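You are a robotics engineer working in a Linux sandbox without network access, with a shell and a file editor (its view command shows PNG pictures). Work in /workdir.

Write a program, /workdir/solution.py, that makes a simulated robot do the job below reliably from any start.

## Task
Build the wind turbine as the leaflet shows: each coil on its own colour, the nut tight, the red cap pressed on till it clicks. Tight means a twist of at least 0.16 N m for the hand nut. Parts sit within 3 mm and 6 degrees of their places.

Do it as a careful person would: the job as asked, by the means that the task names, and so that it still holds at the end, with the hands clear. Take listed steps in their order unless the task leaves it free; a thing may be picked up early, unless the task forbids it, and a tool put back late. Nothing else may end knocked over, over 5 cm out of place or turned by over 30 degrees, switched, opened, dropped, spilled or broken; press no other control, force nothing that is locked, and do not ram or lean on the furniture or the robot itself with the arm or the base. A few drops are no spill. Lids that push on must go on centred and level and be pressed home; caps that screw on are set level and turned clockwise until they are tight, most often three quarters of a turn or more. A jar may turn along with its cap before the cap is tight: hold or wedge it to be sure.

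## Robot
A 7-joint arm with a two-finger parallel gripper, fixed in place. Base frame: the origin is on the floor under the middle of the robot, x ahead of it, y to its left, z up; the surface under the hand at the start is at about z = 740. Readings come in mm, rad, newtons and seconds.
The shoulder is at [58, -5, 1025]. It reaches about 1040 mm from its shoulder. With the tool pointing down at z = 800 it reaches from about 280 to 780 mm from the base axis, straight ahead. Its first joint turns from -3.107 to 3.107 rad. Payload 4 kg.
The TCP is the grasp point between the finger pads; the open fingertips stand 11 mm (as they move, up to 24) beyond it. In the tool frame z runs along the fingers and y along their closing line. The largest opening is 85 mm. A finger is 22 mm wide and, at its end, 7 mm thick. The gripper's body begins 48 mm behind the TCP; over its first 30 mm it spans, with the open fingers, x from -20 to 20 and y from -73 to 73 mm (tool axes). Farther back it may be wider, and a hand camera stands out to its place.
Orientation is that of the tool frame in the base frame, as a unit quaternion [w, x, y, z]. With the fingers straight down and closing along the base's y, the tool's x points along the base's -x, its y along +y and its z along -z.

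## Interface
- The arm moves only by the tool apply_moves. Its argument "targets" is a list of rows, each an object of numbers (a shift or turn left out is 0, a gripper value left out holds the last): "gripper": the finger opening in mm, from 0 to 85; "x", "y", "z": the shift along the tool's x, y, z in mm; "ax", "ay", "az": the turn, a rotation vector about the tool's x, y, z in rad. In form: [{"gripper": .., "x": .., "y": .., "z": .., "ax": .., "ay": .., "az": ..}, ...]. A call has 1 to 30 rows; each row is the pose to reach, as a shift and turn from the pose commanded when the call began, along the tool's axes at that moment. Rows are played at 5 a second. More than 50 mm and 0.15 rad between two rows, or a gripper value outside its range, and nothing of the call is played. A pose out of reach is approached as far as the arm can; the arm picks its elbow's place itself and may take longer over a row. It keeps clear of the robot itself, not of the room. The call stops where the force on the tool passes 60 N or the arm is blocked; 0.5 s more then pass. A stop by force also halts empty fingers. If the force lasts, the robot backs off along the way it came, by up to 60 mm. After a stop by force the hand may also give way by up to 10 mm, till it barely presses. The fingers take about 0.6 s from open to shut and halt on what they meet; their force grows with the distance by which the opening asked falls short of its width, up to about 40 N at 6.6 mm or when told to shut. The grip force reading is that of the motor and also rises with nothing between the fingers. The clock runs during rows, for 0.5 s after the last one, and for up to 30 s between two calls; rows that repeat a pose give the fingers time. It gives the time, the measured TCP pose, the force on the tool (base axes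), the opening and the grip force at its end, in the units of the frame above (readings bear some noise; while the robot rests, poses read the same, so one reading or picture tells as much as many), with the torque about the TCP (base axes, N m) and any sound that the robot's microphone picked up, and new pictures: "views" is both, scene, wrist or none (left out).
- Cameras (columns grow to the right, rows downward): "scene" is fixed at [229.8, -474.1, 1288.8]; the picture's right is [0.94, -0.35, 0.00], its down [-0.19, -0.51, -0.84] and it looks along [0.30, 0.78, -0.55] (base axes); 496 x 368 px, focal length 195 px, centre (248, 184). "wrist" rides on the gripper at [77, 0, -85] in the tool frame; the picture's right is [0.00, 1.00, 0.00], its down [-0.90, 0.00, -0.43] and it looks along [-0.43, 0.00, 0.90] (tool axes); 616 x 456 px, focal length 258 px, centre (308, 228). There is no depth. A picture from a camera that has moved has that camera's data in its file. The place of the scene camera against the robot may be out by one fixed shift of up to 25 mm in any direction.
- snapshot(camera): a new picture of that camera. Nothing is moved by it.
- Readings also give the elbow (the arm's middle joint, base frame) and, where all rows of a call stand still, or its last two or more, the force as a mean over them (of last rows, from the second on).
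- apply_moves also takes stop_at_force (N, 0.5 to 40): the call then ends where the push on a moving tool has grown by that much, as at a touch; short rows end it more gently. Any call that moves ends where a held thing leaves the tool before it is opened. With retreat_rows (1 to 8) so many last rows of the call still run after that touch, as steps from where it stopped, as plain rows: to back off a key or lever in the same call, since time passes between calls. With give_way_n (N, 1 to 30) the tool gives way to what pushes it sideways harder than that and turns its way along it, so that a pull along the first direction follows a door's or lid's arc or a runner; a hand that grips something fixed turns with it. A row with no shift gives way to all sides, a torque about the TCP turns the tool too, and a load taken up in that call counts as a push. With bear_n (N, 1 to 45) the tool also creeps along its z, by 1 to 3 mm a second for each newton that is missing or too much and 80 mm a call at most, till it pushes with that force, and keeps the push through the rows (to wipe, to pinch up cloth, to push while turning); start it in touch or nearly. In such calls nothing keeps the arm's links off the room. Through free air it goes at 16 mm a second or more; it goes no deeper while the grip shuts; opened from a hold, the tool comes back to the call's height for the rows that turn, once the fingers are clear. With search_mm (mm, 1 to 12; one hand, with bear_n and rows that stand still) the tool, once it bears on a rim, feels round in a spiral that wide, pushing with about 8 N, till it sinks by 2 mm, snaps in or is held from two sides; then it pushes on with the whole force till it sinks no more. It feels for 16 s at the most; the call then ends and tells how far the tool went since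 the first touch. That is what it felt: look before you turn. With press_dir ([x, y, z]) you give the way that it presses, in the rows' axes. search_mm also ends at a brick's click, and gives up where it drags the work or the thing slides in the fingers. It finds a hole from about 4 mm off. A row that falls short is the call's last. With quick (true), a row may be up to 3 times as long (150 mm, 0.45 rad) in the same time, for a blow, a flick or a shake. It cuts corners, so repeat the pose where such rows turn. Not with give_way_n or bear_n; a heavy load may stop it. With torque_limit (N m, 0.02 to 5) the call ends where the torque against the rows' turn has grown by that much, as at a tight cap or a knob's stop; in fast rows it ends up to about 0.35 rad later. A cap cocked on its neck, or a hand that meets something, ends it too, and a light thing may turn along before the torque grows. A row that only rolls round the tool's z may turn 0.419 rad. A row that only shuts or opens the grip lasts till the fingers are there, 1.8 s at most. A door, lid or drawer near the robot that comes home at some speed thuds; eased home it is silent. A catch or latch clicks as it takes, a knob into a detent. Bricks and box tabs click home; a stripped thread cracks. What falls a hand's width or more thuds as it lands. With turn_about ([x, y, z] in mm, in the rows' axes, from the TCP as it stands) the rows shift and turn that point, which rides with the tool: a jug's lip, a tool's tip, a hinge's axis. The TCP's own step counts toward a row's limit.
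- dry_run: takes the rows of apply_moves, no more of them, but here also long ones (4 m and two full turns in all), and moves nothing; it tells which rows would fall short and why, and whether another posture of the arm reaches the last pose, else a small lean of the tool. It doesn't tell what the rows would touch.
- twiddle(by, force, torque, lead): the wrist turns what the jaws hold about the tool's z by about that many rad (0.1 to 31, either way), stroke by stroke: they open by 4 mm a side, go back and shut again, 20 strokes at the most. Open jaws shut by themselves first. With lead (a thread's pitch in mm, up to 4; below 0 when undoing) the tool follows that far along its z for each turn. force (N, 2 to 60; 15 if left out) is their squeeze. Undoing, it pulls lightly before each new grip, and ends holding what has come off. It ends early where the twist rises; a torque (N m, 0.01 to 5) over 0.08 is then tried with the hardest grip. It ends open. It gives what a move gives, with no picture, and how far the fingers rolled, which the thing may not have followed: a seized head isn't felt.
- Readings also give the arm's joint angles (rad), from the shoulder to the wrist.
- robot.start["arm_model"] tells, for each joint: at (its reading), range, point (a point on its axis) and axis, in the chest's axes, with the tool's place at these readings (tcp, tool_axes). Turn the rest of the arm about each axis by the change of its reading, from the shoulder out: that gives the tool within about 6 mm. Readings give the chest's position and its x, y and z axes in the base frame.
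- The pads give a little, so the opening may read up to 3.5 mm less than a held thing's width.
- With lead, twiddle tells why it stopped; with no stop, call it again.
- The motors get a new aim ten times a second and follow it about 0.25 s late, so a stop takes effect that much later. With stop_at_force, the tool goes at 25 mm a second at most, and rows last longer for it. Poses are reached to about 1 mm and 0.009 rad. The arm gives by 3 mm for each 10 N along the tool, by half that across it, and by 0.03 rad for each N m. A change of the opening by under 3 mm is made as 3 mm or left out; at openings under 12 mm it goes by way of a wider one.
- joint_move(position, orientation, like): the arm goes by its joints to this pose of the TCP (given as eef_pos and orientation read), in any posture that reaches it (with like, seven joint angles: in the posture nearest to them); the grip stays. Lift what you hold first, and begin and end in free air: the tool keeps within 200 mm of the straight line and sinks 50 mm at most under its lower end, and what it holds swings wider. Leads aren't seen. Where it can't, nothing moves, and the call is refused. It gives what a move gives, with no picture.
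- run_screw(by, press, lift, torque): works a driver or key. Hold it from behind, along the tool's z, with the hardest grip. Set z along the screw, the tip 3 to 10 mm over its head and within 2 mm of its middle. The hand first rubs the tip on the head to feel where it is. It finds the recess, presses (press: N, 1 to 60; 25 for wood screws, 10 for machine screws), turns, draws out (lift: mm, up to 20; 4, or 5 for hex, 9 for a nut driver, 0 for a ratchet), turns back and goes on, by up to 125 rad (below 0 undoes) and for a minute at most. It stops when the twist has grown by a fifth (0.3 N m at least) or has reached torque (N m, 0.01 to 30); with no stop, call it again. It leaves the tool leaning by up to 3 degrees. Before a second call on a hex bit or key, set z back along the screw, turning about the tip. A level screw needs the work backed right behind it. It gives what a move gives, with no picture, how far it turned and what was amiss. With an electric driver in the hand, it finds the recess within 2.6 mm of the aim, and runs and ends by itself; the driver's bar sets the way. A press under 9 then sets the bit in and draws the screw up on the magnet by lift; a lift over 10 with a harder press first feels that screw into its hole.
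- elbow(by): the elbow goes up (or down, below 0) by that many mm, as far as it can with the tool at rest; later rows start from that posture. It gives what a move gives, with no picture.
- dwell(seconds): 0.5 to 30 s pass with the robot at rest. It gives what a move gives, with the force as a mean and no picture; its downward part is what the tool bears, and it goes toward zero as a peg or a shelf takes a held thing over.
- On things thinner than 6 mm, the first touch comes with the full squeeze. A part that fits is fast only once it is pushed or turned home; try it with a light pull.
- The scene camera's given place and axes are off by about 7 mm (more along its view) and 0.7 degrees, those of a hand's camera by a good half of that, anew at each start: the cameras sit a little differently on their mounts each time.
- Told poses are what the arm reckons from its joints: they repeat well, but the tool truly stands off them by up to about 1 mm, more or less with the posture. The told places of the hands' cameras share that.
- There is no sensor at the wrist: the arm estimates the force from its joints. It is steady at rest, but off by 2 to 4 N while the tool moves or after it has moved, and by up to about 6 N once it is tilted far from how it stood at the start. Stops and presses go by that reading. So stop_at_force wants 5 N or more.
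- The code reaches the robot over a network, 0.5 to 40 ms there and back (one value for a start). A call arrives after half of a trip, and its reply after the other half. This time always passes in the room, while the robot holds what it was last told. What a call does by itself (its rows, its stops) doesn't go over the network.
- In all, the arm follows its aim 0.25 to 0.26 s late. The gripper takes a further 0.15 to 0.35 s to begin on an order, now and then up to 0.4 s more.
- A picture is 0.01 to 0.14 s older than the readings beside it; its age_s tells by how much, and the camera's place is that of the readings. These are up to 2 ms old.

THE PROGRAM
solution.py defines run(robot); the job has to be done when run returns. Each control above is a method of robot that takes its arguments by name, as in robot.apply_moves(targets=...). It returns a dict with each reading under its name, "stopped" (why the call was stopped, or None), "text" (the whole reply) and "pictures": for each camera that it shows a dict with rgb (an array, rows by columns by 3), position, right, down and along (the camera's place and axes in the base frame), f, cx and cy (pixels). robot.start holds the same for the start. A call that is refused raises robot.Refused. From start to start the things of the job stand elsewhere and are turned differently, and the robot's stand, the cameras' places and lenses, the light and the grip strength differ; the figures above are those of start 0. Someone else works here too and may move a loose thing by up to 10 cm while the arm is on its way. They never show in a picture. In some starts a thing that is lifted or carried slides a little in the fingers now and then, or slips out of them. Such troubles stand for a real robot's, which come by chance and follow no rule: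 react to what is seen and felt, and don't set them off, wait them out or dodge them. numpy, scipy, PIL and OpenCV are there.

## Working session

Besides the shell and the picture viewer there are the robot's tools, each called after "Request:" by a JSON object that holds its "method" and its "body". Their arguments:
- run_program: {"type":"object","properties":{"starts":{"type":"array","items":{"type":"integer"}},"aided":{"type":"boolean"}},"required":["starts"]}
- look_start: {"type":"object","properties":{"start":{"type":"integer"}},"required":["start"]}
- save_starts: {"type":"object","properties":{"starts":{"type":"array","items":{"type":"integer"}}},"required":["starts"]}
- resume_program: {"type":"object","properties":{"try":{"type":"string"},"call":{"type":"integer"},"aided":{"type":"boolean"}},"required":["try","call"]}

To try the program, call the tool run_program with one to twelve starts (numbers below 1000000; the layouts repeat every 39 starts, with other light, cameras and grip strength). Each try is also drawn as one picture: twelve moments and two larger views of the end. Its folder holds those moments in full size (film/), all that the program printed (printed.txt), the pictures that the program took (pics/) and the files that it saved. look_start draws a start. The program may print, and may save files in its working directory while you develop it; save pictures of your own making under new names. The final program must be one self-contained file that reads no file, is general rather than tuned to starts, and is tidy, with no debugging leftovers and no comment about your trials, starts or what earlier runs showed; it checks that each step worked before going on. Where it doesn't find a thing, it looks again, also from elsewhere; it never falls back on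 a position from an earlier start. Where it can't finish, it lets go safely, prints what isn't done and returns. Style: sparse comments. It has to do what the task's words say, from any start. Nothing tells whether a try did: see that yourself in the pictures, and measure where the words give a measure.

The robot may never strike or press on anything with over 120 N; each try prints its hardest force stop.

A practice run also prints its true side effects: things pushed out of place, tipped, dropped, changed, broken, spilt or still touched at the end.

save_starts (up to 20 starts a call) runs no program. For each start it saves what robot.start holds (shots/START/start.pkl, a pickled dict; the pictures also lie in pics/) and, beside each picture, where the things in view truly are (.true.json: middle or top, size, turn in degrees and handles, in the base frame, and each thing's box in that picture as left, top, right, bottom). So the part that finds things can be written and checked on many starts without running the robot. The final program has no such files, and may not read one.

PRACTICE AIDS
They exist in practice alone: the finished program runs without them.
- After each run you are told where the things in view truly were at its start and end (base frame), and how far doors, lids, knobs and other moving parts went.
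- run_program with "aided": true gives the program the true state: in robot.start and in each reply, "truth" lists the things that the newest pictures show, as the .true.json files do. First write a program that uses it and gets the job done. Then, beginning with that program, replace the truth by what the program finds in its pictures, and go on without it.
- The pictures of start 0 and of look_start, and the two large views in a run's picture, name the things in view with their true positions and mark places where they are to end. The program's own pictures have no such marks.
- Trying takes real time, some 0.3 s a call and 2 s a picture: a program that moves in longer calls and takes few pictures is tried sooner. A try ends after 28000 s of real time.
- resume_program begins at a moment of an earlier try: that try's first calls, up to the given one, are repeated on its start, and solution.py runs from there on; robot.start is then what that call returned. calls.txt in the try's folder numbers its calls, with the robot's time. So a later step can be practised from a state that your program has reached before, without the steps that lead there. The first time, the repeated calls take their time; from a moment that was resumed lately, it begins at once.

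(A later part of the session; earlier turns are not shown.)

```bash
cd /workdir; cat src/a_geom.py src/b_parts.py
```

```text
"""Builds the wind turbine kit in the leaflet's twelve steps, guided by the wrist camera."""
import itertools
from collections import namedtuple
from functools import lru_cache

import cv2
import numpy as np
from scipy.ndimage import distance_transform_edt, map_coordinates
from scipy.optimize import least_squares
from scipy.spatial import cKDTree
from scipy.spatial.transform import Rotation

DEG = np.pi / 180
UP = np.array([0.0, 0.0, 1.0])


class Trouble(Exception):
    """A step did not work; it may be tried again."""


# ---------------------------------------------------------------- geometry

def wrap(a, period=2 * np.pi):
    return (a + period / 2) % period - period / 2


def polar(r, a, z=0.0):
    return np.stack(np.broadcast_arrays(r * np.cos(a), r * np.sin(a), z), -1)


def unit(v):
    return v / (np.linalg.norm(v, axis=-1, keepdims=True) + 1e-12)


def rot(vector):
    return Rotation.from_rotvec(vector).as_matrix()


def rotvec(matrix):
    return Rotation.from_matrix(matrix).as_rotvec()


def frame(p, R=np.eye(3)):
    T = np.eye(4)
    T[:3, :3], T[:3, 3] = R, p
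    return T


def flat(p, yaw=0.0):
    return frame(p, rot(UP * yaw))


def inv(T):
    return frame(-T[:3, :3].T @ T[:3, 3], T[:3, :3].T)


def carry(T, points):
    return points @ T[:3, :3].T + T[:3, 3]


def shifted(T, d):
    return frame(T[:3, 3] + d, T[:3, :3])


def yaw_of(T):
    return np.arctan2(-T[0, 1], T[1, 1])


def tilt_of(T):
    return np.arccos(np.clip(T[2, 2], -1, 1))


def gap(a, b):
    return float(np.hypot(a[0] - b[0], a[1] - b[1]))


def attitude(yaw, lean=0.0):
    """Tool axes: the camera's side points along yaw, and the hand leans over to that side."""
    yaw, lean = np.broadcast_arrays(yaw, lean)
    x = polar(np.cos(lean), yaw, -np.sin(lean))
    y = polar(1.0, yaw - np.pi / 2)
    return np.stack([x, y, np.cross(x, y)], -1)


def heading(T):
    """Yaw and lean of a tool pose."""
    return np.arctan2(T[..., 0, 1], -T[..., 1, 1]), np.arctan2(-T[..., 2, 0], -T[..., 2, 2])


# ---------------------------------------------------------------- arm and hand

SHOULDER = np.array([60.0, 0.0, 1025.0])
UPPER_ARM, FOREARM, HAND_LENGTH = 420.8, 314.3, 309.5
LENS = frame([77.0, 0.0, -84.3], rot([0, -0.4446, 0]) @ rot(UP * np.pi / 2))


def azimuth(p):
    return np.arctan2(p[..., 1], p[..., 0] - SHOULDER[0])


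def posture(p, R):
    """Elbow-up joint angles, their least room to a limit (rad), the elbow and the wrist."""
    x, z = R[..., 0], R[..., 2]
    wrist = p - HAND_LENGTH * z
    az, w = azimuth(wrist), wrist - SHOULDER
    fold = ((w ** 2).sum(-1) - UPPER_ARM ** 2 - FOREARM ** 2) / (2 * UPPER_ARM * FOREARM)
    q4 = np.arccos(np.clip(fold, -1, 1))
    q2 = (np.arctan2(np.hypot(w[..., 0], w[..., 1]), w[..., 2])
          - np.arctan2(FOREARM * np.sin(q4), UPPER_ARM + FOREARM * np.cos(q4)))
    fore = polar(np.sin(q2 + q4), az, np.cos(q2 + q4))
    under = polar(np.cos(q2 + q4), az, -np.sin(q2 + q4))
    along = (z * fore).sum(-1)
    q6 = np.arccos(np.clip(along, -1, 1))
    q5 = np.arctan2((z * polar(1.0, az - np.pi / 2)).sum(-1), (z * under).sum(-1))
    x0 = unit(fore - along[..., None] * z)
    q7 = np.arctan2((np.cross(x, x0) * z).sum(-1), (x0 * x).sum(-1))
    room = np.min([q4 - 0.3, 2.45 - q4, q6 - 0.3, 2.0 - q6, 2.2 - abs(q5), 2.92 - abs(q7)], 0)
    elbow = SHOULDER + UPPER_ARM * polar(np.sin(q2), az, np.cos(q2))
    return np.stack([az, q2, 0 * az, q4, q5, q6, q7], -1), room, elbow, wrist


def tip_length(opening):
    """How far the fingertips stand beyond the TCP; they swing out as they close."""
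    return 11 + 0.93 * (np.sqrt(57.15 ** 2 - (opening / 2 - 5) ** 2) - 43.1)


def hand_boxes(opening):
    """The gripper as boxes (low corner, high corner) in the tool frame; the two pads come first."""
    y, z = opening / 2, tip_length(opening)
    finger = [([-11, y, z - 10], [11, y + 8, z]), ([-11, y, z - 38], [11, y + 13, z - 10]),
              ([-14, y, z - 56], [14, y + 29, z - 38]), ([-20, 0, -96], [20, max(66, y + 31), z - 52])]
    boxes = []
    for lo, hi in finger:
        boxes += [(lo, hi), ([lo[0], -hi[1], lo[2]], [hi[0], -lo[1], hi[2]])]
    return np.array(boxes, float)


def box_spheres(lo, hi, radius):
    axes = [np.linspace(a + radius, b - radius, int((b - a) / radius / 1.4 + 0.6))
            if b - a > 2 * radius else [(a + b) / 2] for a, b in zip(lo, hi)]
    return [(*c, radius * 1.22) for c in itertools.product(*axes)]


@lru_cache
def hand_spheres(opening):
    """The hand with its camera, its boxes and the wrist, as spheres (x, y, z, radius)."""
    spheres = []
    for (lo, hi), radius in zip(hand_boxes(opening), (4, 4, 6.5, 6.5, 9, 9, 11, 11)):
        spheres += box_spheres(lo, hi, radius)
    spheres += box_spheres([-53, -18, -129], [-30, 18, -89], 7)
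    spheres += box_spheres([58, -15, -124], [99, 15, -88], 10)
    spheres += box_spheres([37, -46, -172], [88, 46, -144], 13)
    spheres += [(48, 0, -122, 10)] + [(0, 0, z, 40) for z in range(-115, -250, -20)]
    spheres += [(0, 0, z, 52) for z in (-265, -290, -315)]
    return np.array(spheres)


# ---------------------------------------------------------------- the kit (mm, z up from a part's foot)

BORE, SEAT_CIRCLE, INNER_PEGS, OUTER_PEGS = 5.35, 56.0, 22.0, 76.0
BASE_TOP, SHAFT_STEP, SHAFT_TOP = 18.0, 221.0, 247.0
SCOOP_ARC, SCOOP_HEIGHT = 27.0, 60.0
COLOURS = ("yellow", "blue", "red")
THIRDS = np.arange(3) * 120 * DEG
CHANNELS = {"light": (0.3, 0.55, 0.15), "red": (1, -1, 0), "yellow": (0, 1, -1), "blue": (-1, 0, 1),
            "teal": (-1, 0.85, 0), "warm": (1, 0, -1)}
CHANNEL_INDEX = {name: i for i, name in enumerate(CHANNELS)}


class Shape:
    """A part as upright cylinders, and as edge points with the contrast to expect across them.

    An edge's sign is 1 where its channel is stronger inside, -1 where it is weaker and 0 for any contrast.
    """

    def __init__(self, radius, height, period=None, open_side=-np.inf):
        self.radius, self.height, self.period, self.open_side = radius, height, period, open_side
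        self.solids, self.rims, self.flanks = np.zeros((0, 5)), np.zeros((0, 12)), np.zeros((0, 7))

    def solid(self, r, z0, z1, at=(0, 0)):
        self.solids = np.vstack([self.solids, [at[0], at[1], r, z0, z1]])

    def rim(self, r, z, channel, sign, at=(0, 0), count=None, arc=(0, 360), outline=False):
        count = count or int(np.clip(2.2 * r, 10, 90))
        a = (arc[0] + (arc[1] - arc[0]) * (np.arange(count) + 0.5) / count) * DEG
        tags = np.tile([CHANNEL_INDEX[channel], sign, outline], (count, 1))
        rows = np.c_[polar(r, a, z) + [at[0], at[1], 0], polar(1.0, a + np.pi / 2), polar(1.0, a), tags]
        self.rims = np.vstack([self.rims, rows])

    def flank(self, r, heights, channel, sign, at=(0, 0), slope=0.0):
        for z in heights:
            self.flanks = np.vstack([self.flanks, [at[0], at[1], z, r, slope, CHANNEL_INDEX[channel], sign]])

    def spheres(self):
        """A rough hull, as rows of x, y, z and radius."""
        if self.period == 2 * np.pi:
            rings = [polar(SCOOP_ARC, np.linspace(0, np.pi, 9), z) for z in np.linspace(6, 62, 7)]
        else:
            top = min(self.height, 16) - 5
            rings = [polar(r, np.arange(0, 6.28, 12 / max(r, 12)), z)
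                     for r in np.arange(self.radius - 6, 0, -12) for z in (5, top)]
        points = np.vstack(rings)
        return np.c_[points, np.full(len(points), 6.5)]

    def edges(self, eye):
        """Points, normals of their planes through the eye (outward) and tags (channel, sign, outline)."""
        points, outward = self.rims[:, :3], self.rims[:, 6:9]
        normals = unit(np.cross(self.rims[:, 3:6], points - eye))
        normals *= np.sign((normals * outward).sum(1))[:, None]
        found = [(points, normals, self.rims[:, 9:])]
        centre, r, slope = self.flanks[:, :3], self.flanks[:, 3], self.flanks[:, 4]
        to_eye = eye - centre
        cosine = (r - np.tan(slope) * to_eye[:, 2]) / (np.hypot(to_eye[:, 0], to_eye[:, 1]) + 1e-9)
        for side in (-1, 1):
            a = np.arctan2(to_eye[:, 1], to_eye[:, 0]) + side * np.arccos(np.clip(cosine, -1, 1))
            points = centre + polar(r, a)
            ok = (abs(cosine) < 1) & (points[:, 1] > self.open_side)
            found.append((points[ok], polar(np.cos(slope), a, np.sin(slope))[ok],
                          np.c_[self.flanks[:, 5:], np.ones(len(r))][ok]))
        return [np.concatenate(column) for column in zip(*found)]


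def seat_offset(k):
    """Coil seat k of the base; the base's x points to a yellow seat."""
    return polar(SEAT_CIRCLE, k * 60 * DEG, BASE_TOP)


def base_shape():
    shape = Shape(85, SHAFT_TOP, np.pi)
    shape.solid(85, 0, BASE_TOP)
    shape.solid(12, 0, 28)
    shape.solid(5, 0, SHAFT_TOP)
    for k in range(6):
        shape.solid(4, 0, 32, seat_offset(k))
        shape.rim(23.15, BASE_TOP, COLOURS[k % 3], 1, seat_offset(k), 30)
    return shape


def coil_shape(colour):
    shape = Shape(18, 16)
    shape.solid(18, 0, 16)
    shape.rim(18, 16, colour, 1)
    shape.rim(5.3, 16, "light", -1, count=16)
    return shape


def bearing_shape():
    shape = Shape(15, 12)
    shape.solid(15, 0, 12)
    shape.rim(12.2, 12, "light", -1, count=32)
    shape.rim(8.3, 12, "light", 1, count=24)
    return shape


def bush_shape():
    shape = Shape(11, 12)
    shape.solid(11, 0, 12)
    shape.rim(10.9, 11.7, "yellow", 1, outline=True, count=32)
    shape.rim(10.9, 0.3, "yellow", 1, outline=True, count=32)
    shape.flank(11, (3, 6, 9), "yellow", 1)
    shape.rim(5.4, 12, "light", -1, count=20)
    return shape


def nut_shape():
    shape = Shape(15.5, 14)
    shape.solid(15.2, 0.7, 13)
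    shape.rim(15.2, 13, "light", -1, outline=True, count=44)
    shape.rim(15.2, 0.7, "light", -1, outline=True, count=44)
    shape.flank(15.2, (4, 7, 10), "light", -1)
    return shape


def cap_shape():
    shape = Shape(11, 22)
    shape.solid(11, 0, 12)
    shape.rim(10.9, 0.2, "red", 1, outline=True, count=32)
    shape.flank(11, (2, 4, 6, 8, 10), "red", 1)
    for slope in np.arange(4, 80, 4) * DEG:
        shape.flank(11 * np.cos(slope), [11 + 11 * np.sin(slope)], "red", 1, slope=slope)
    return shape


def disc_shape(thickness, channel, sign, pegs=None, holes=False):
    shape = Shape(85, thickness + 18, 120 * DEG)
    shape.thickness, shape.pegs = thickness, pegs
    shape.solid(85, 0, thickness)
    shape.solid(13, 0, shape.height)
    shape.rim(BORE, shape.height, "light", -1, count=20)
    for a in THIRDS:
        if holes:
            shape.rim(3.75, thickness, "light", -1, polar(OUTER_PEGS, a), 16)
        if pegs is not None:
            for r in (INNER_PEGS, OUTER_PEGS):
                shape.solid(3, 0, thickness + 10, polar(r, a + pegs))
    if holes:
        shape.rim(84.7, thickness - 0.2, channel, sign)
    else:
        shape.rim(84.8, thickness - 0.3, channel, sign, outline=True, count=60)
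        shape.rim(84.8, 0.3, channel, sign, outline=True, count=60)
        for k in range(12):
            shape.rim(7.6, thickness, "light", 1, polar(SEAT_CIRCLE, (15 + 30 * k) * DEG), 12)
    return shape


def scoop_shape():
    """Its x runs from the plain post to the post with the pin; the wall bulges towards y."""
    shape = Shape(34, 70, 2 * np.pi, open_side=-7)
    for a in np.linspace(12, 168, 32) * DEG:
        shape.solid(1.8, 0, SCOOP_HEIGHT, polar(26.85, a))
    for z in (0.1, SCOOP_HEIGHT - 0.1):
        shape.rim(28.3, z, "teal", 1, count=30, arc=(15, 165), outline=True)
        shape.rim(25.4, z, "teal", -1, count=30, arc=(15, 165), outline=True)
    heights = np.linspace(4, 56, 12)
    shape.flank(28.3, heights, "teal", 1)
    for x in (-SCOOP_ARC, SCOOP_ARC):
        shape.solid(6.3, 0, SCOOP_HEIGHT, (x, 0))
        shape.flank(6.3, heights, "teal", 1, (x, 0))
        for z in (0.3, SCOOP_HEIGHT - 0.5):
            shape.rim(6.2, z, "teal", 1, (x, 0), 18, outline=True)
    shape.solid(3, 0, 70, (SCOOP_ARC, 0))
    return shape


SHAPES = {"base": base_shape(), "bearing": bearing_shape(), "bush": bush_shape(), "nut": nut_shape(),
          "cap": cap_shape(), "scoop": scoop_shape(),
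          "magnet disc": disc_shape(8, "light", -1, pegs=0.0),
          "pegged disc": disc_shape(5, "light", 1, pegs=60 * DEG, holes=True),
          "cover disc": disc_shape(5, "warm", 1, holes=True),
          **{colour + " coil": coil_shape(colour) for colour in COLOURS}}
KIT = {**dict.fromkeys(SHAPES, 1), "bearing": 2, "scoop": 6, **{colour + " coil": 2 for colour in COLOURS}}


class Thing:
    def __init__(self, kind, pose):
        self.kind, self.shape, self.pose = kind, SHAPES[kind], pose
        self.built = False

    @property
    def at(self):
        return self.pose[:3, 3]

    def cylinders(self):
        """Rows of x, y, radius, bottom and top in the base frame."""
        solids = self.shape.solids
        foot, top = (carry(self.pose, solids[:, [0, 1, k]]) for k in (3, 4))
        return np.c_[(foot + top)[:, :2] / 2, solids[:, 2], foot[:, 2], top[:, 2]]
```

```bash
cd /workdir; cat src/e_plan.py
```

```text
# ---------------------------------------------------------------- planning

FAR, CRUISE, SHAFT_REACH = 30.0, 82.0, 645.0
LEANS = {"scoop": (0, 18, -18), "nut": (0,), "cap": (0,), "bush": (0, 35),
         **{c + " coil": (0, 18, -18, 35, -35) for c in COLOURS}}
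ANY_LEAN = (0, -18, 35, -35, -48, -60)
Grasp = namedtuple("Grasp", "hold width opening cost")
Plan = namedtuple("Plan", "part grasp tool seat")
Pull = namedtuple("Pull", "tool shift")


class Seat(namedtuple("Seat", "kind parent offset")):
    """A place for a part: on a built part or, without a parent, on the table."""

    @property
    def pose(self):
        return self.parent.pose @ self.offset if self.parent else self.offset

    @property
    def on_shaft(self):
        return bool(self.parent) and gap(self.offset[:3, 3], (0, 0)) < 1


def pinch(at, yaw, lean, height, width):
    """The tool pose whose pads close on the upright line through a point, their lowest corner at a height."""
    R, side = attitude(yaw, lean), 1 if lean >= 0 else -1
    offset = side * (11 - 7.5 * min(abs(lean) / (35 * DEG), 1))
    return frame(at + polar(offset, yaw, height) - R @ [side * 11, 0, tip_length(width)], R)


def grasps(kind, leans=None):
    """The ways to hold a part, in its own frame and leaving out symmetric twins."""
    shape, found = SHAPES[kind], []
    for lean in np.array(leans or LEANS.get(kind, (35,))) * DEG:
        if kind == "scoop":
            for a, flip in itertools.product(np.arange(54, 127, 12) * DEG, (-1, 1)):
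                hold = pinch(polar(SCOOP_ARC - 1.3, a), a + flip * np.pi / 2, lean, 36, 7)
                found.append(Grasp(hold, 6, 22, 25 * abs(lean) + 3 * abs(a - np.pi / 2)))
        elif kind.endswith("disc"):
            # The pads have to come down between the inner pegs.
            ways = [(a, 0, 0) for a in range(0, 120, 15)] if shape.pegs is None else \
                [(0, 0, 0), (-6, 0, 2), (6, 0, 2), (60, -1.3, 0)]
            for turn, shift, cost in ways if abs(lean) > 30 * DEG else ():
                yaw = turn * DEG + (shape.pegs or 0)
                hold = pinch(polar(shift, yaw), yaw + np.pi * (lean < 0), lean, shape.thickness + 5.5, 26)
                found.append(Grasp(hold, 26, 40, cost + 12 * abs(lean)))
        else:
            width = 2 * shape.radius
            found.append(Grasp(pinch(np.zeros(3), 0.0, lean, 2.5, width), width, width + 14, 12 * abs(lean)))
    return found


def twins(shape, pose):
    """The poses in which a part looks the same."""
    return np.array([pose @ flat([0, 0, 0], a) for a in np.arange(0, 6.28, shape.period or 10 * DEG)])


def raised(poses, by):
    return poses + np.outer([0, 0, by, 0], [0, 0, 0, 1])


def backed(poses):
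    """Tool poses drawn back along the fingers till these are clear of the shaft."""
    return poses @ frame([0, 0, -70 if np.max(abs(heading(poses)[1])) > 0.3 else -42])


def lowest(poses, spheres):
    return (poses[:, 2, 3, None] + poses[:, 2, :3] @ spheres[:, :3].T - spheres[:, 3]).min(1)


def cylinder_gaps(points, cylinders):
    side = np.linalg.norm(points[:, None, :2] - cylinders[:, :2], axis=-1) - cylinders[:, 2]
    above = np.maximum(points[:, 2:] - cylinders[:, 4], cylinders[:, 3] - points[:, 2:])
    return (np.hypot(side.clip(0), above.clip(0)) + np.maximum(side, above).clip(None, 0)).min(1)


def to_state(T):
    """A tool pose as radius, azimuth, height, yaw from the azimuth and lean."""
    p, (yaw, lean) = T[..., :3, 3], heading(T)
    radius = np.linalg.norm((p - SHOULDER)[..., :2], axis=-1)
    return np.stack([radius, azimuth(p), p[..., 2], wrap(yaw - azimuth(p)), lean], -1)


def to_poses(states):
    radius, az, z, yaw, lean = states.T
    poses = np.tile(np.eye(4), (len(states), 1, 1))
    poses[:, :3, 3], poses[:, :3, :3] = polar(radius, az, z) + [SHOULDER[0], 0, 0], attitude(yaw + az, lean)
    return poses


def rows_between(a, b):
    radius, az, z, yaw, lean = np.moveaxis(b - a, -1, 0)
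    length = np.sqrt(radius ** 2 + z ** 2 + (np.maximum(a[..., 0], b[..., 0]) * az) ** 2)
    return np.maximum(length / 36, np.hypot(az + yaw, lean) / 0.125)


def between(a, b, density=1):
    n = int(rows_between(a, b) * density) + 1
    return a + (b - a) * (np.arange(1, n + 1) / n)[:, None]


def connect(start, goal, advance, table):
    """Grows a tree of free moves from either state till they meet; advance tells how far a move gets."""
    rng, trees = np.random.default_rng(0), ([[start]], [[goal]])
    low, high = np.minimum(start, goal), np.maximum(start, goal)
    low, high = [340, low[1] - 0.3, table + 110, low[3] - 0.4, -0.4], [700, high[1] + 0.3, table + 380, high[3] + 0.4, 0.6]

    def grow(tree, target):
        branch = tree[rows_between(np.array([b[-1] for b in tree]), target).argmin()]
        tip = advance(branch[-1], target)
        if tip is not branch[-1]:
            tree.append(branch := branch + [tip])
        return branch

    for k in range(2500):
        tree, other = trees[k % 2], trees[1 - k % 2]
        if k < 6:
            target = tree[0][0] + [0, 0, 60 * (k // 2), 0, 0]
        elif rng.random() < 0.5:
            target = rng.uniform(low, high)
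        else:
            target = tree[rng.integers(len(tree))][-1] + rng.normal(0, [50, 0.1, 40, 0.2, 0.12])
        branch = grow(tree, target)
        meeting = grow(other, branch[-1])
        if meeting[-1] is branch[-1]:
            return (branch + meeting[-2::-1])[::-1 if k % 2 else 1]
    raise Trouble("there is no free way for the arm")


def shorten(path, advance):
    """Cuts a path's corners where the way is free; each corner costs a pause."""
    def cost(p):
        return sum(rows_between(a, b) + 3 for a, b in zip(p, p[1:]))

    rng, tried = np.random.default_rng(0), set()
    for _ in range(90):
        if len(path) < 3:
            break
        i, j = np.sort(rng.choice(len(path) - 1, 2, replace=False))
        s, t = rng.uniform(-1, 1, 2).clip(0)
        a, b = path[i] + s * (path[i + 1] - path[i]), path[j + 1] + t * (path[j] - path[j + 1])
        trial = path[:i + 1] + [a] * int(s > 0) + [b] * int(t > 0) + path[j + 1:]
        if cost(trial) < cost(path) - 1 and (*a, *b) not in tried:
            tried.add((*a, *b))
            path = trial if advance(a, b) is b else path
    return path


class Bench:
    """What stands on the table, and the ways round it."""

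    def __init__(self, table):
        self.table, self.things = table, []
        self.set_clutter(np.zeros((0, 3)), np.ones(CELLS, bool))

    def set_clutter(self, tops, bare):
        columns = [tops[tops[:, 2] - d > self.table] - UP * d for d in range(0, 270, 30)]
        self.clutter, self.bare = cKDTree(np.vstack(columns + [[0, 0, 0]])), bare

    def loose(self, kind=None):
        return [t for t in self.things if not t.built and kind in (None, t.kind)]

    def stack(self):
        return [t for t in self.things if t.built]

    def plate(self):
        """The topmost of the base and the built discs."""
        return [t for t in self.stack() if t.shape.radius > 80][-1]

    def besides(self, *things):
        return [t for t in self.things if t not in things]

    @staticmethod
    def missing(things):
        return {kind: n - sum(t.kind == kind for t in things) for kind, n in KIT.items()}

    def add_to_stack(self, part):
        part.built = True
        self.things = self.besides(part) + [part]

    def move_stack(self, change):
        for thing in self.stack():
            thing.pose = change @ thing.pose

    def open_seats(self):
        """The seats that the leaflet's current step still has to fill."""
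        stack, plate = self.stack(), self.plate()
        base, missing = stack[0], self.missing(stack)

        def vacant(seats):
            return [s for s in seats if not any(
                t.kind == s.kind and np.linalg.norm(t.at - s.pose[:3, 3]) < 10 for t in stack)]

        for colour in COLOURS:
            if missing[colour + " coil"]:
                return vacant([Seat(colour + " coil", base, flat(seat_offset(k)))
                               for k in range(6) if COLOURS[k % 3] == colour])
        if missing["bearing"] == 2:
            return [Seat("bearing", base, flat(UP * 28))]
        if plate is base:
            return [Seat("magnet disc", base, flat(UP * 40, -90 * DEG))]
        if missing["cover disc"]:
            pegs, top = plate.shape.pegs, plate.shape.thickness
            scoops = vacant([Seat("scoop", plate, flat(polar(49, a + pegs, top), a + pegs)) for a in THIRDS])
            above = "pegged disc" if missing["pegged disc"] else "cover disc"
            return scoops or [Seat(above, plate, flat(UP * (top + SCOOP_HEIGHT), pegs))]
        return [Seat(kind, plate, flat(UP * height))
                for kind, height in (("bearing", 23), ("bush", 35), ("nut", 47), ("cap", 63)) if missing[kind]][:1]

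    def clearance(self, poses, spheres, things):
        """The least gap round the arm at each pose; far below 0 where the pose is out of reach."""
        p, R = poses[:, :3, 3], poses[:, :3, :3]
        _, room, elbow, wrist = posture(p, R)
        ok, result = room >= -0.03, np.full(len(poses), -99.0)
        if not ok.any():
            return result
        forearm = wrist[:, None] + (elbow - wrist)[:, None] * np.linspace(0.15, 1, 6)[:, None]
        centres = np.concatenate([p[:, None] + spheres[:, :3] @ R.transpose(0, 2, 1), forearm], 1)[ok]
        radii = np.broadcast_to(np.r_[spheres[:, 3], [52] * 6], centres.shape[:2])
        low = centres[..., 2] - radii
        gaps = np.minimum(low - self.table + 14, FAR)
        for thing in things:
            near = low < thing.at[2] + thing.shape.height + FAR
            near &= np.linalg.norm(centres[..., :2] - thing.at[:2], axis=-1) - radii < thing.shape.radius + FAR
            if near.any():
                gaps[near] = np.minimum(gaps[near], cylinder_gaps(centres[near], thing.cylinders()) - radii[near])
        distance = self.clutter.query(centres, distance_upper_bound=90)[0]
        result[ok] = np.minimum(gaps, distance - radii - 6).min(1)
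        return result

    def worst(self, stages, spheres, things):
        """The least clearance over several stages, each an array with a pose for every option."""
        least = np.full(len(stages[0]), FAR)
        for poses in stages:
            alive = least > 0
            if alive.any():
                least[alive] = np.minimum(least[alive], self.clearance(poses[alive], spheres, things))
        return least

    def route(self, start, goal, spheres, things):
        """Tool poses, a row each, that lead from start to goal clear of everything and above the parts."""
        ends = np.array([start, goal])
        slack, floors = np.minimum(self.clearance(ends, spheres, things) - 1, 5), lowest(ends, spheres) - 1

        def free(poses):
            away = np.linalg.norm(poses[:, None, :2, 3] - ends[:, :2, 3], axis=-1)
            ok = lowest(poses, spheres) >= np.minimum((floors + away).min(1), self.table + CRUISE - 6)
            ok &= posture(poses[:, :3, 3], poses[:, :3, :3])[1] > -0.02
            return ok & (self.clearance(poses, spheres, things) >= np.minimum((slack + 0.25 * away).min(1), 16))

        def advance(a, b):
            states = between(a, b, 3)
            for k in range(0, len(states), 12):
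                ok = free(to_poses(states[k:k + 12]))
                if not ok.all():
                    return states[k + ok.argmin() - 1] if k + ok.argmin() else a
            return b

        path = shorten(connect(*to_state(ends), advance, self.table), advance)
        rows = [s for a, b in zip(path, path[1:]) for s in [*between(a, b), b, b]]
        return list(to_poses(np.array(rows))[:-3]) + [goal]

    def rate(self, stages, opening, things):
        """A cost for each option: low with room to spare, infinite without."""
        clear = self.worst(stages, hand_spheres(opening), things)
        room = np.min([posture(poses[:, :3, 3], poses[:, :3, :3])[1] for poses in stages], 0)
        return np.where((clear > 1) & (room > 0), 30 / (1 + clear.clip(0, 14)) + 14 * (0.45 - room).clip(0), np.inf)

    def rate_picks(self, tools, grasp, part):
        return self.rate([raised(tools, d) for d in (0, CRUISE, 15, 35, 58)], grasp.opening, self.besides(part))

    def entry_height(self, seat):
        """How far over its seat a part has to be to come in from the side."""
        return self.things[0].at[2] + SHAFT_TOP + 10 - seat.pose[2, 3] if seat.on_shaft else 24.0

    def rate_places(self, seats, hold, grasp, part=None):
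        """The seats in all their equivalent turns, the tool's pose at each, and their costs."""
        seats = [seat._replace(offset=o) for seat in seats for o in twins(SHAPES[seat.kind], seat.offset)]
        tools, height = np.array([seat.pose @ hold for seat in seats]), self.entry_height(seats[0])
        stages = [raised(tools, d) for d in np.linspace(0, height, 2 + int(height / 40))]
        if seats[0].on_shaft:
            others = [t for t in self.loose() if t is not part]
            return seats, tools, self.rate(stages + [backed(tools)], grasp.opening, others)
        return seats, tools, self.rate(stages + [raised(tools, 50)], grasp.width + 8, self.besides(part))

    def plan(self, parts, seats, leans=None):
        """The part, grasp and seat that leave the most room, with a short way between them; or None."""
        best, least = None, np.inf
        for grasp in grasps(seats[0].kind, leans):
            if grasp.cost > least:
                continue
            places, ends, place_costs = self.rate_places(seats, grasp.hold, grasp)
            for part in parts if np.isfinite(place_costs).any() else ():
                tools = twins(part.shape, part.pose) @ grasp.hold
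                costs = (grasp.cost + self.rate_picks(tools, grasp, part)[:, None] + place_costs
                         + 0.06 * rows_between(to_state(tools)[:, None], to_state(ends)))
                i, j = np.unravel_index(costs.argmin(), costs.shape)
                if costs[i, j] < least:
                    best, least = Plan(part, grasp, tools[i], places[j]), costs[i, j]
        log("plan", seats[0].kind, leans, round(least, 1))  #dbg
        return best

    def free_seats(self, part):
        """Places on the bare table within easy reach, the roomiest first."""
        edge = distance_transform_edt(self.bare)[::8, ::8].ravel() * CELL
        spots = CORNER + 8 * CELL * np.argwhere(np.ones_like(self.bare[::8, ::8]))
        room, reach = edge - 10, np.linalg.norm(spots - SHOULDER[:2], axis=1)
        for thing in self.besides(part):
            room = np.minimum(room, np.linalg.norm(spots - thing.at[:2], axis=1) - thing.shape.radius)
        room -= part.shape.radius
        merit = np.minimum(room, 60) - 0.4 * (abs(reach - 520) - 90).clip(0)
        merit -= 0.02 * np.linalg.norm(spots - part.at[:2], axis=1)
        merit[room < 12] = -np.inf
        seats = []
        while len(seats) < 8 and np.isfinite(merit.max()):
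            spot = spots[merit.argmax()]
            merit[np.linalg.norm(spots - spot, axis=1) < 60] = -np.inf
            seats += [Seat(part.kind, None, flat(np.r_[spot, self.table], a))
                      for a in np.arange(0, part.shape.period or 0.1, 30 * DEG)]
        return seats

    def plan_handover(self, parts, seats):
        """A plan that sets one of the parts down where it can be taken with a grasp that suits a seat."""
        fitting = [g for g in grasps(seats[0].kind) if np.isfinite(self.rate_places(seats, g.hold, g)[2]).any()]
        for part in sorted(parts, key=lambda t: gap(t.at, SHOULDER)) if fitting else ():
            spots = self.free_seats(part)
            poses = np.array([twins(part.shape, spot.pose) for spot in spots]).reshape(-1, 4, 4)
            costs = np.min([g.cost + self.rate_picks(poses @ g.hold, g, part) for g in fitting], 0)
            costs = costs.reshape(len(spots), -1).min(1)
            good = [spot for spot, cost in zip(spots, costs) if cost < costs.min() + 3]
            if good and (plan := self.plan([part], good, ANY_LEAN)):
                return plan
        return None

    def plan_clearing(self, points):
        """A plan that takes the loose part nearest to the points out of the way."""
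        def distance(p):
            return min(gap(p, point) for point in points)

        for part in sorted(self.loose(), key=lambda t: distance(t.at) - t.shape.radius)[:5]:
            spots = [s for s in self.free_seats(part) if distance(s.pose[:3, 3]) > distance(part.at) + 60]
            if spots and distance(part.at) > 1 and (plan := self.plan([part], spots, ANY_LEAN)):
                return plan
        return None

    def plan_pull(self):
        """A grip on the shaft and a free shift that bring it within the upright hand's reach; or None."""
        base, loose = self.things[0], self.loose()
        tools = np.array([pinch(base.at, yaw, 35 * DEG, 36, 10) for yaw in np.arange(0, 6.28, 10 * DEG)])
        for length, side in itertools.product(range(10, 160, 5), (0, 15, -15, 30, -30, 45, -45)):
            shift = -polar(length, azimuth(base.at) + side * DEG)
            if gap(base.at + shift, SHOULDER) > SHAFT_REACH - 10 or any(
                    gap(base.at + shift * k, t.at) < 93 + t.shape.radius for t in loose for k in (0.5, 1)):
                continue
            ends = np.array([shifted(tool, shift) for tool in tools])
            costs = self.rate([tools, ends, backed(tools), backed(ends)], 30, loose)
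            if np.isfinite(costs.min()):
                return Pull(tools[costs.argmin()], shift)
        return None

    def next_plan(self, seats):
        """A plan that fills one of the seats, or does what is needed first."""
        kind, base = seats[0].kind, self.things[0]
        parts = self.loose(kind)
        if not parts:
            raise Trouble(f"no {kind} was found")
        if gap(base.at, SHOULDER) > SHAFT_REACH and len(self.stack()) <= 7:
            plan = self.plan_pull() or (self.plan(parts, seats) if kind != "bearing" else None) \
                or self.plan_clearing([base.at - polar(90, azimuth(base.at))])
        else:
            plan = self.plan(parts, seats)
        plan = plan or self.plan_handover(parts, seats) \
            or self.plan_clearing([t.at for t in parts] + [seat.pose[:3, 3] for seat in seats])
        if plan is None:
            raise Trouble(f"there is no way to bring a {kind} to its place")
        return plan
```

```bash
cd /workdir; cat src/c_vision.py src/c2_survey.py; cat lib.py
```

```text
# ---------------------------------------------------------------- seeing

def ray_hits_cylinders(eye, points, cylinders, beyond):
    """Whether the line from the eye to each point (or on past it) goes through a cylinder."""
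    d = (points - eye)[:, None, :]
    o = eye[:2] - cylinders[:, :2]
    a, b = (d[..., :2] ** 2).sum(-1) + 1e-9, (d[..., :2] * o).sum(-1)
    square = b * b - a * ((o ** 2).sum(-1) - (cylinders[:, 2] - 0.45) ** 2)
    root = np.sqrt(np.maximum(square, 0))
    dz = np.where(abs(d[..., 2]) < 1e-6, 1e-6, d[..., 2])
    low, top = (cylinders[:, 3] + 0.45 - eye[2]) / dz, (cylinders[:, 4] - 0.45 - eye[2]) / dz
    enter = np.maximum(np.maximum((-b - root) / a, np.minimum(low, top)), 0)
    leave = np.minimum(np.minimum((-b + root) / a, np.maximum(low, top)), np.where(beyond, 9.0, 1.0)[..., None])
    return ((square > 0) & (enter < leave)).any(1)


def sample(image, uv):
    return map_coordinates(image, [uv[..., 1], uv[..., 0]], order=1, mode="nearest")


class View:
    """A wrist picture, with the tool's pose and the camera's mounting error applied."""

    def __init__(self, picture, opening, mount, gains):
        axes = np.c_[picture["right"], picture["down"], picture["along"]]
        self.told = frame(picture["position"], Rotation.from_matrix(axes).as_matrix())
        self.tool = self.told @ inv(LENS)
        self.f, self.centre = picture["f"], np.array([picture["cx"], picture["cy"]]) - 0.5
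        self.opening = opening
        self.rgb = cv2.GaussianBlur(picture["rgb"].astype(np.float32), (0, 0), 0.6)
        self.tint(gains)
        self.remount(mount)

    def tint(self, gains):
        self.rgb *= np.float32(gains)
        self.channels = [self.rgb @ np.float32(weights) for weights in CHANNELS.values()]

    def remount(self, mount):
        self.pose = self.told @ frame(mount[:3], rot(mount[3:] / 100))
        self.eye = self.pose[:3, 3]

    def project(self, points):
        local = (points - self.eye) @ self.pose[:3, :3]
        return self.f * local[..., :2] / np.maximum(local[..., 2:], 1.0) + self.centre

    def shows(self, points, margin=1.2, beyond=False):
        """Whether points lie in the picture and clear of the hand (or, with beyond, of its backdrop too)."""
        uv = self.project(points)
        inside = ((uv > 3) & (uv < np.array(self.rgb.shape[1::-1]) - 4)).all(-1)
        back = inv(self.tool)
        eye = carry(back, self.eye)
        d = carry(back, points) - eye
        d[abs(d) < 1e-6] = 1e-6
        for lo, hi in hand_boxes(self.opening):
            a, b = (lo - margin - eye) / d, (hi + margin - eye) / d
            enter, leave = np.minimum(a, b).max(-1), np.maximum(a, b).min(-1)
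            inside &= ~((enter < leave) & (leave > 0) & (beyond | (enter < 1)))
        return inside

    def edges(self, shape, pose, others=()):
        """The shape's visible edge points (own frame), their picture normals, channels and signs."""
        eye = carry(inv(pose), self.eye)
        points, normals, tags = shape.edges(eye)
        world, outline = carry(pose, points), tags[:, 2] > 0
        seen = self.shows(world, beyond=outline) & ~ray_hits_cylinders(eye, points, shape.solids, outline)
        for thing in others:
            if gap(thing.at, pose[:3, 3]) < 300:
                alike = outline & (thing.shape is shape)
                seen &= ~ray_hits_cylinders(self.eye, world, thing.cylinders() + [0, 0, 1.5, 0, 0.5], alike)
        across = unit(normals @ pose[:3, :3].T @ self.pose[:3, :2])
        return points[seen], across[seen], tags[seen, 0].astype(int), tags[seen, 1]

    def contrast(self, uv, across, channel, sign, width=0.75):
        """The step across each edge; uv has the edge points along its first axis."""
        across = across.reshape((-1,) + (1,) * (uv.ndim - 2) + (2,)) * width
        step = np.zeros(uv.shape[:-1], np.float32)
        for c in np.unique(channel):
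            k = channel == c
            step[k] = sample(self.channels[c], uv[k] - across[k]) - sample(self.channels[c], uv[k] + across[k])
        return step * sign.reshape((-1,) + (1,) * (uv.ndim - 2))

    def match(self, shape, pose, others, reach):
        """Pairs the shape's edge points with edges of the picture within reach pixels."""
        points, across, channel, sign = self.edges(shape, pose, others)
        uv, t = self.project(carry(pose, points)), np.arange(-reach, reach + 0.01, 0.25)
        step = self.contrast(uv[:, None] + across[:, None] * t[:, None], across, channel, sign)
        best = (step * (1 - 0.3 * (t / reach) ** 2)).argmax(1) if len(uv) else np.zeros(0, int)
        k, i = np.clip(best, 1, len(t) - 2), np.arange(len(uv))
        before, peak, after = step[i, k - 1], step[i, k], step[i, k + 1]
        offset = t[k] + 0.25 * np.clip((before - after) / (2 * (before - 2 * peak + after) - 1e-6), -1, 1)
        good = (best == k) & (peak > 4)
        weight = np.minimum(peak[good] / 15, 1)
        return Match(self, points[good], (uv + across * offset[:, None])[good], across[good], weight, len(uv))


class Match(namedtuple("Match", "view points targets across weight visible")):
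    def errors(self, pose):
        return ((self.view.project(carry(pose, self.points)) - self.targets) * self.across).sum(1)


Fit = namedtuple("Fit", "pose quality count")
ON_TABLE = (30, 30, 0, 0, 0, 1)


def nudged(pose, x):
    return frame(pose[:3, 3] + x[:3], rot(x[3:]) @ pose[:3, :3])


def search(views, shape, pose, others=(), span=6.0, turn=0.0, step=1.0, axes=np.eye(3)):
    """The best pose round a guess, on a grid of shifts along two of the axes and turns about the third."""
    ticks = np.arange(-int(span / step), int(span / step) + 1) * step
    shifts = np.array([(x, y, 0) for x in ticks for y in ticks]) @ axes.T
    notch = 1.3 * step / shape.radius
    best = (-np.inf, pose)
    for a in sorted(np.arange(-int(turn / notch), int(turn / notch) + 1) * notch, key=abs):
        trial, score = nudged(pose, np.r_[0, 0, 0, axes[:, 2] * a]), np.zeros(len(shifts))
        for view in views:
            points, across, channel, sign = view.edges(shape, trial, others)
            uv = view.project(carry(trial, points)[:, None] + shifts)
            score += np.tanh(view.contrast(uv, across, channel, sign, 1.3) / 25).sum(0)
        if score.max() > best[0]:
            best = (score.max(), shifted(trial, shifts[score.argmax()]))
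    return best[1]


def refine(views, shape, guess, others=(), freedom=ON_TABLE, reaches=(3.5, 2, 1.5), axes=np.eye(3)):
    """Fits a shape's edges; freedom is how far it may be off along the axes and about them."""
    freedom = np.array(freedom, float) * [1, 1, 1, 1, 1, shape.period is not None]
    free = np.eye(6)[freedom > 0] * freedom @ np.kron(np.eye(2), axes.T)
    x = np.zeros(len(free))
    for reach in reaches:
        matches = [view.match(shape, nudged(guess, x @ free), others, reach) for view in views]
        if sum(len(m.points) for m in matches) < 8:
            return Fit(guess, 0.0, sum(m.visible for m in matches))
        for _ in range(2):
            pose = nudged(guess, x @ free)
            weights = [m.weight / np.hypot(1, m.errors(pose) / (0.35 * reach)) for m in matches]

            def residuals(x):
                moved = nudged(guess, x @ free)
                return np.concatenate([m.errors(moved) * w for m, w in zip(matches, weights)] + [1.5 * x])

            x = least_squares(residuals, x, max_nfev=6).x
    pose, count = nudged(guess, x @ free), sum(m.visible for m in matches)
    return Fit(pose, sum((m.weight * (abs(m.errors(pose)) < 0.9)).sum() for m in matches) / count, count)


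def turn_to_pegs(views, pose):
    """The magnets look alike every 30 degrees; the true turn is the one with pegs on the smooth disc."""
    pegs = np.array([polar(r, a, z) + polar(1.5, b) for r in (INNER_PEGS, OUTER_PEGS)
                     for a in THIRDS for z in (11, 14, 17) for b in THIRDS])
    hub, slopes = np.array([[0, 0, 15, 0, 28.0]]), [np.hypot(*np.gradient(v.channels[0])) for v in views]

    def roughness(trial):
        points, values = carry(trial, pegs), [0.0]
        for view, slope in zip(views, slopes):
            hidden = ray_hits_cylinders(carry(inv(trial), view.eye), pegs, hub, False)
            values += list(np.log1p(sample(slope, view.project(points[view.shows(points, 4) & ~hidden]))))
        return np.mean(values)

    return max((pose @ flat([0, 0, 0], k * 30 * DEG) for k in range(4)), key=roughness)


def calibrate(views, base, mount, height_freedom):
    """The camera's mounting error and the base's pose that best explain views of the base."""
    shape, x = SHAPES["base"], np.r_[mount, np.zeros(4)]

    def apply(x):
        for view in views:
            view.remount(x[:6])
        return nudged(base, np.r_[x[6:8], x[8] * height_freedom, 0, 0, x[9] / 100])

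    for reach in (3.5, 2.5, 1.5):
        pose = apply(x)
        starts = [search([v], shape, pose, (), 14, step=2) if reach > 3 else pose for v in views]
        matches = [v.match(shape, start, (), reach) for v, start in zip(views, starts)]

        def residuals(x):
            moved = apply(x)
            return np.concatenate([m.errors(moved) * m.weight for m in matches] + [x[:9] * 0.1])

        x = least_squares(residuals, x, loss="soft_l1", f_scale=0.4).x
    pose = apply(x)
    return x[:6], pose, max(np.median(abs(m.errors(pose))) for m in matches if len(m.points) > 20)


# ---------------------------------------------------------------- finding things on the table

CELL, CORNER, CELLS = 1.5, np.array([180.0, -720.0]), (600, 1060)


def radial_probes(*rings):
    """Point pairs (stronger, weaker) and a channel, from rings of (radius, radius, channel)."""
    return [(polar(strong, a), polar(weak, a), channel)
            for strong, weak, channel in rings for a in np.arange(16) * np.pi / 8]


# For each kind: the height at which to look, the probes, and the turns to try.
PROBES = {
    "base": (BASE_TOP, [(seat_offset(k) + polar(17, a), seat_offset(k) + polar(28, a), COLOURS[k % 3])
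                        for k in range(6) for a in k * 60 * DEG + np.arange(4) * np.pi / 2],
             np.arange(0, 180, 6) * DEG),
    "scoop": (45, [(polar(27, a), polar(r, a), "teal") for r in (15, 39) for a in np.linspace(0, np.pi, 9)]
              + [(polar(27, a), polar(27, b), "teal") for a, b in ((0, -0.6), (np.pi, np.pi + 0.6))],
              np.arange(0, 360, 12) * DEG),
    "magnet disc": (6, radial_probes((90, 80, "light"), (92, 68, "light")), [0]),
    "pegged disc": (5, radial_probes((80, 90, "light"), (68, 92, "light")), [0]),
    "cover disc": (5, radial_probes((80, 90, "warm")), [0]),
    "bearing": (12, radial_probes((13.6, 10.2, "light"), (6.9, 10.2, "light")), [0]),
    "bush": (10, radial_probes((8.5, 14.5, "yellow"), (8.5, 14.5, "warm")), [0]),
    "nut": (8, radial_probes((20, 11, "light")), [0]),
    "cap": (10, radial_probes((6, 15, "red")), [0]),
    **{c + " coil": (16, radial_probes((14.5, 22, c), (10, 2, c)), [0]) for c in COLOURS}}


class Chart:
    """Views laid over each other on a level grid, leaving out the hand and the built parts."""

    def __init__(self, views, table, built=()):
        self.views, self.table, self.layers = views, table, {}
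        self.masks = [self.weights(view, built) for view in views]

    def weights(self, view, built):
        """Per pixel: most where the table is seen steeply."""
        rows, columns = view.rgb.shape[:2]
        uv = np.stack(np.meshgrid(np.arange(2, columns, 4), np.arange(2, rows, 4)), -1) - 0.5
        rays = unit(np.dstack([(uv - view.centre) / view.f, np.ones(uv.shape[:2])])) @ view.pose[:3, :3].T
        weight = view.shows(view.eye + 400 * rays, margin=5) * np.maximum(-rays[..., 2], 0) ** 4
        for thing in built:
            cylinders = thing.cylinders() + [0, 0, 2, 0, 0]
            cylinders = cylinders[cylinders[:, 4] > self.table + 1]
            weight *= ~ray_hits_cylinders(view.eye, view.eye + rays.reshape(-1, 3) * 900, cylinders,
                                          False).reshape(weight.shape)
        return cv2.resize(weight.astype(np.float32), (columns, rows), interpolation=cv2.INTER_NEAREST)

    def warp(self, view, image, height):
        K = np.array([[view.f, 0, view.centre[0]], [0, view.f, view.centre[1]], [0, 0, 1]])
        plane = np.c_[[0, CELL, 0], [CELL, 0, 0], np.r_[CORNER, self.table + height] - view.eye]
        H = K @ view.pose[:3, :3].T @ plane
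        ahead = H[2, 0] * np.arange(CELLS[1]) + H[2, 1] * np.arange(CELLS[0])[:, None] + H[2, 2] > 0
        return cv2.warpPerspective(image, H, CELLS[::-1], flags=cv2.INTER_LINEAR | cv2.WARP_INVERSE_MAP) * ahead

    def layer(self, channel, height):
        if (channel, height) not in self.layers:
            total, weight = np.zeros(CELLS, np.float32), np.full(CELLS, 1e-4, np.float32)
            for view, mask in zip(self.views, self.masks):
                total += self.warp(view, view.channels[CHANNEL_INDEX[channel]] * mask, height)
                weight += self.warp(view, mask, height)
            self.layers[channel, height] = np.where(weight > 0.02, total / weight, np.float32(np.nan))
        return self.layers[channel, height]

    def value(self, channel, height, point):
        return sample(self.layer(channel, height), ((point[:2] - CORNER) / CELL)[None, ::-1])[0]

    def candidates(self, kind, count):
        height, probes, turns = PROBES[kind]
        pad = 66
        layers = {c: np.pad(self.layer(c, height), pad, constant_values=np.nan) for c in {p[2] for p in probes}}

        def moved(channel, offset):
            i, j = np.round(offset[:2] / CELL).astype(int) + pad
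            return layers[channel][i:i + CELLS[0], j:j + CELLS[1]]

        best, yaw = np.zeros(CELLS, np.float32), np.zeros(CELLS)
        for turn in turns:
            R, score = rot(UP * turn), np.zeros(CELLS, np.float32)
            for strong, weak, channel in probes:
                step = moved(channel, R @ strong) - moved(channel, R @ weak)
                score += np.fmin(np.fmax(step, -25), 25 + 0.1 * np.fmax(step, 0))
            yaw[score > best] = turn
            best = np.maximum(best, score)
        found = []
        while len(found) < count and best.max() > 5 * len(probes):
            i, j = np.unravel_index(best.argmax(), CELLS)
            found.append((flat(np.r_[CORNER + CELL * np.array([i, j]), self.table], yaw[i, j]),
                          best[i, j] / len(probes) / 25))
            cv2.circle(best, (int(j), int(i)), int(SHAPES[kind].radius / CELL), 0, -1)
        return found

    def best_views(self, point, count=3):
        seeing = [v for v in self.views if v.shows(point + UP * 10, margin=5)]
        return sorted(seeing, key=lambda v: gap(v.eye, point))[:count]

    def examine(self, kind, guess, others):
        shape, views = SHAPES[kind], self.best_views(guess[:3, 3])
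        if not views:
            return Fit(guess, 0.0, 0)
        turn = {"scoop": 14 * DEG, "base": 6 * DEG}.get(kind, 0.0)
        guess = search(views, shape, guess, others, 4.5, turn, 1.5)
        if kind.endswith("disc"):
            guess = search(views, shape, guess, others, 0, 60 * DEG, 1.5)
        fit = refine(views, shape, guess, others, reaches=(2, 1.5))
        return fit._replace(pose=turn_to_pegs(views, fit.pose)) if kind == "magnet disc" else fit

    def find(self, wanted, known, least=0.5):
        """Up to the wanted number of each kind, best fits first, clear of what is known."""
        things = list(known)
        for group in (["base"], ["cover disc"], ["magnet disc", "pegged disc"], ["scoop"],
                      [k for k in wanted if SHAPES[k].radius < 20]):
            fits = []
            for kind in filter(wanted.get, group):
                for guess, score in self.candidates(kind, KIT[kind] + 5):
                    if not any(overlap(Thing(kind, guess), t) for t in things):
                        fit = self.examine(kind, guess, things)
                        fits.append((fit.quality * min(score, 1), Thing(kind, fit.pose)))
            left = dict(wanted)
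            for merit, thing in sorted(fits, key=lambda f: -f[0]):
                thing.merit = merit  #dbg
                if merit > least and left[thing.kind] and not any(overlap(thing, t) for t in things):
                    left[thing.kind] -= 1
                    things.append(thing)
        return things[len(known):]

    def stub_behind(self, base):
        """Whether the black stub on the base's rim is on the side of its -x."""
        ahead, behind = (self.value("light", 12, carry(base.pose, np.array([x, 0, 0]))) for x in (93, -93))
        return behind < ahead

    def clutter(self, things):
        """Points on whatever else stands on or behind the table, and the cells of bare table."""
        bare = np.zeros(CELLS, bool)
        for view, mask in zip(self.views, self.masks):
            rgb = cv2.blur(view.rgb, (3, 3))
            light = rgb.mean(2)
            grey = (np.ptp(rgb, axis=2) < 0.1 * light + 2) & (mask > 0.05)
            level = np.median(light[:len(light) // 2][grey[:len(light) // 2]])
            grey &= (light > 0.55 * level) & (light < 1.28 * level)
            grey = cv2.morphologyEx(grey.astype(np.float32), cv2.MORPH_OPEN, np.ones((9, 9)))
            bare |= self.warp(view, grey, 0) > 0.5
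        bare = bare.astype(np.uint8)
        for thing in things:
            i, j = ((thing.at[:2] - CORNER) / CELL).astype(int)
            cv2.circle(bare, (int(j), int(i)), int((thing.shape.radius + 14) / CELL), 1, -1)
        _, labels, stats, _ = cv2.connectedComponentsWithStats(cv2.morphologyEx(bare, cv2.MORPH_OPEN, disk(5)))
        bare = (labels > 0) & (stats[labels, cv2.CC_STAT_AREA] > 15000)
        bare = cv2.morphologyEx(bare.astype(np.uint8), cv2.MORPH_CLOSE, disk(17)) > 0
        depth = distance_transform_edt(~bare)[::8, ::8] * CELL
        behind = np.maximum.accumulate(bare, 0)[::8, ::8] & (depth > 3) & (depth < 200)
        tops = self.table + np.minimum(10 + 1.7 * depth[behind], 270)
        return np.c_[CORNER + 8 * CELL * np.argwhere(behind), tops], bare


def disk(radius):
    return cv2.getStructuringElement(cv2.MORPH_ELLIPSE, (2 * radius + 1,) * 2)


def overlap(a, b):
    if gap(a.at, b.at) > a.shape.radius + b.shape.radius:
        return False
    p, q = a.cylinders(), b.cylinders()
    apart = np.linalg.norm(p[:, None, :2] - q[:, :2], axis=-1) - p[:, None, 2] - q[:, 2]
    apart = np.maximum(apart, np.maximum(p[:, None, 3] - q[:, 4], q[:, 3] - p[:, None, 4]))
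    return apart.min() < -3 or (a.kind == b.kind and np.linalg.norm(a.at - b.at) < 20)


def white_balance(views, table):
    """Gains that make the table grey, with a brightness of 130."""
    points = np.array([(x, y, table) for x in range(420, 780, 10) for y in range(-400, 600, 10)], float)
    colours = []
    for view in views:
        u, v = view.project(points[view.shows(points, margin=5)]).astype(int).T
        colours.append(view.rgb[v, u])
    colours = np.concatenate(colours) + 1
    tint = np.median(colours / colours.mean(1, keepdims=True), 0)
    return 130 / tint / np.median(colours.mean(1))


import pickle,sys,time,os,glob
exec(''.join(open(f'/workdir/src/{n}.py').read()+'\n' for n in ('a_geom','b_parts','c_vision','c2_survey','d_arm','e_plan','f_scout','g_build','z_debug')))
def log(*a): print(*a)
class Dummy: pass
def load_state(f):
    b=Builder.__new__(Builder); b.arm=Dummy(); b.held=None; restore(b,pickle.load(open(f,'rb'))); return b
def load_view(run,n):
    d=pickle.load(open(f'/workdir/runs/{run}/view{n:04d}.pkl','rb'))
    p=dict(d['picture'],rgb=cv2.imdecode(d['png'],1)); v=View(p,d['opening'],d['mount'],d['gains']); v.raw=p['rgb']
    T=[]
    for k,P,bu in d['things']:
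        t=Thing(k,P); t.built=bu; T.append(t)
    return v,T,d
def overlay(v,things,others=None,box=None,k=2):
    im=cv2.resize(v.raw,None,fx=k,fy=k,interpolation=cv2.INTER_CUBIC)
    for t in things:
        pts,_,_,_=v.edges(t.shape,t.pose,[o for o in (others or things) if o is not t])
        for u in (v.project(carry(t.pose,pts))+.5)*k-.5: cv2.circle(im,tuple((u*16).astype(int).tolist()),12,(0,255,0),-1,cv2.LINE_AA,4)
    if box: im=im[box[1]*k:box[3]*k,box[0]*k:box[2]*k]
    return im
def show(ims,cols=2,name='v/a.png'):
    h=max(i.shape[0] for i in ims); w=max(i.shape[1] for i in ims)
    ims=[np.pad(i,((0,h-i.shape[0]),(0,w-i.shape[1]),(0,0))) for i in ims]
    while len(ims)%cols: ims.append(ims[0]*0)
    Image.fromarray(np.vstack([np.hstack(ims[i:i+cols]) for i in range(0,len(ims),cols)])).save('/workdir/'+name)
```

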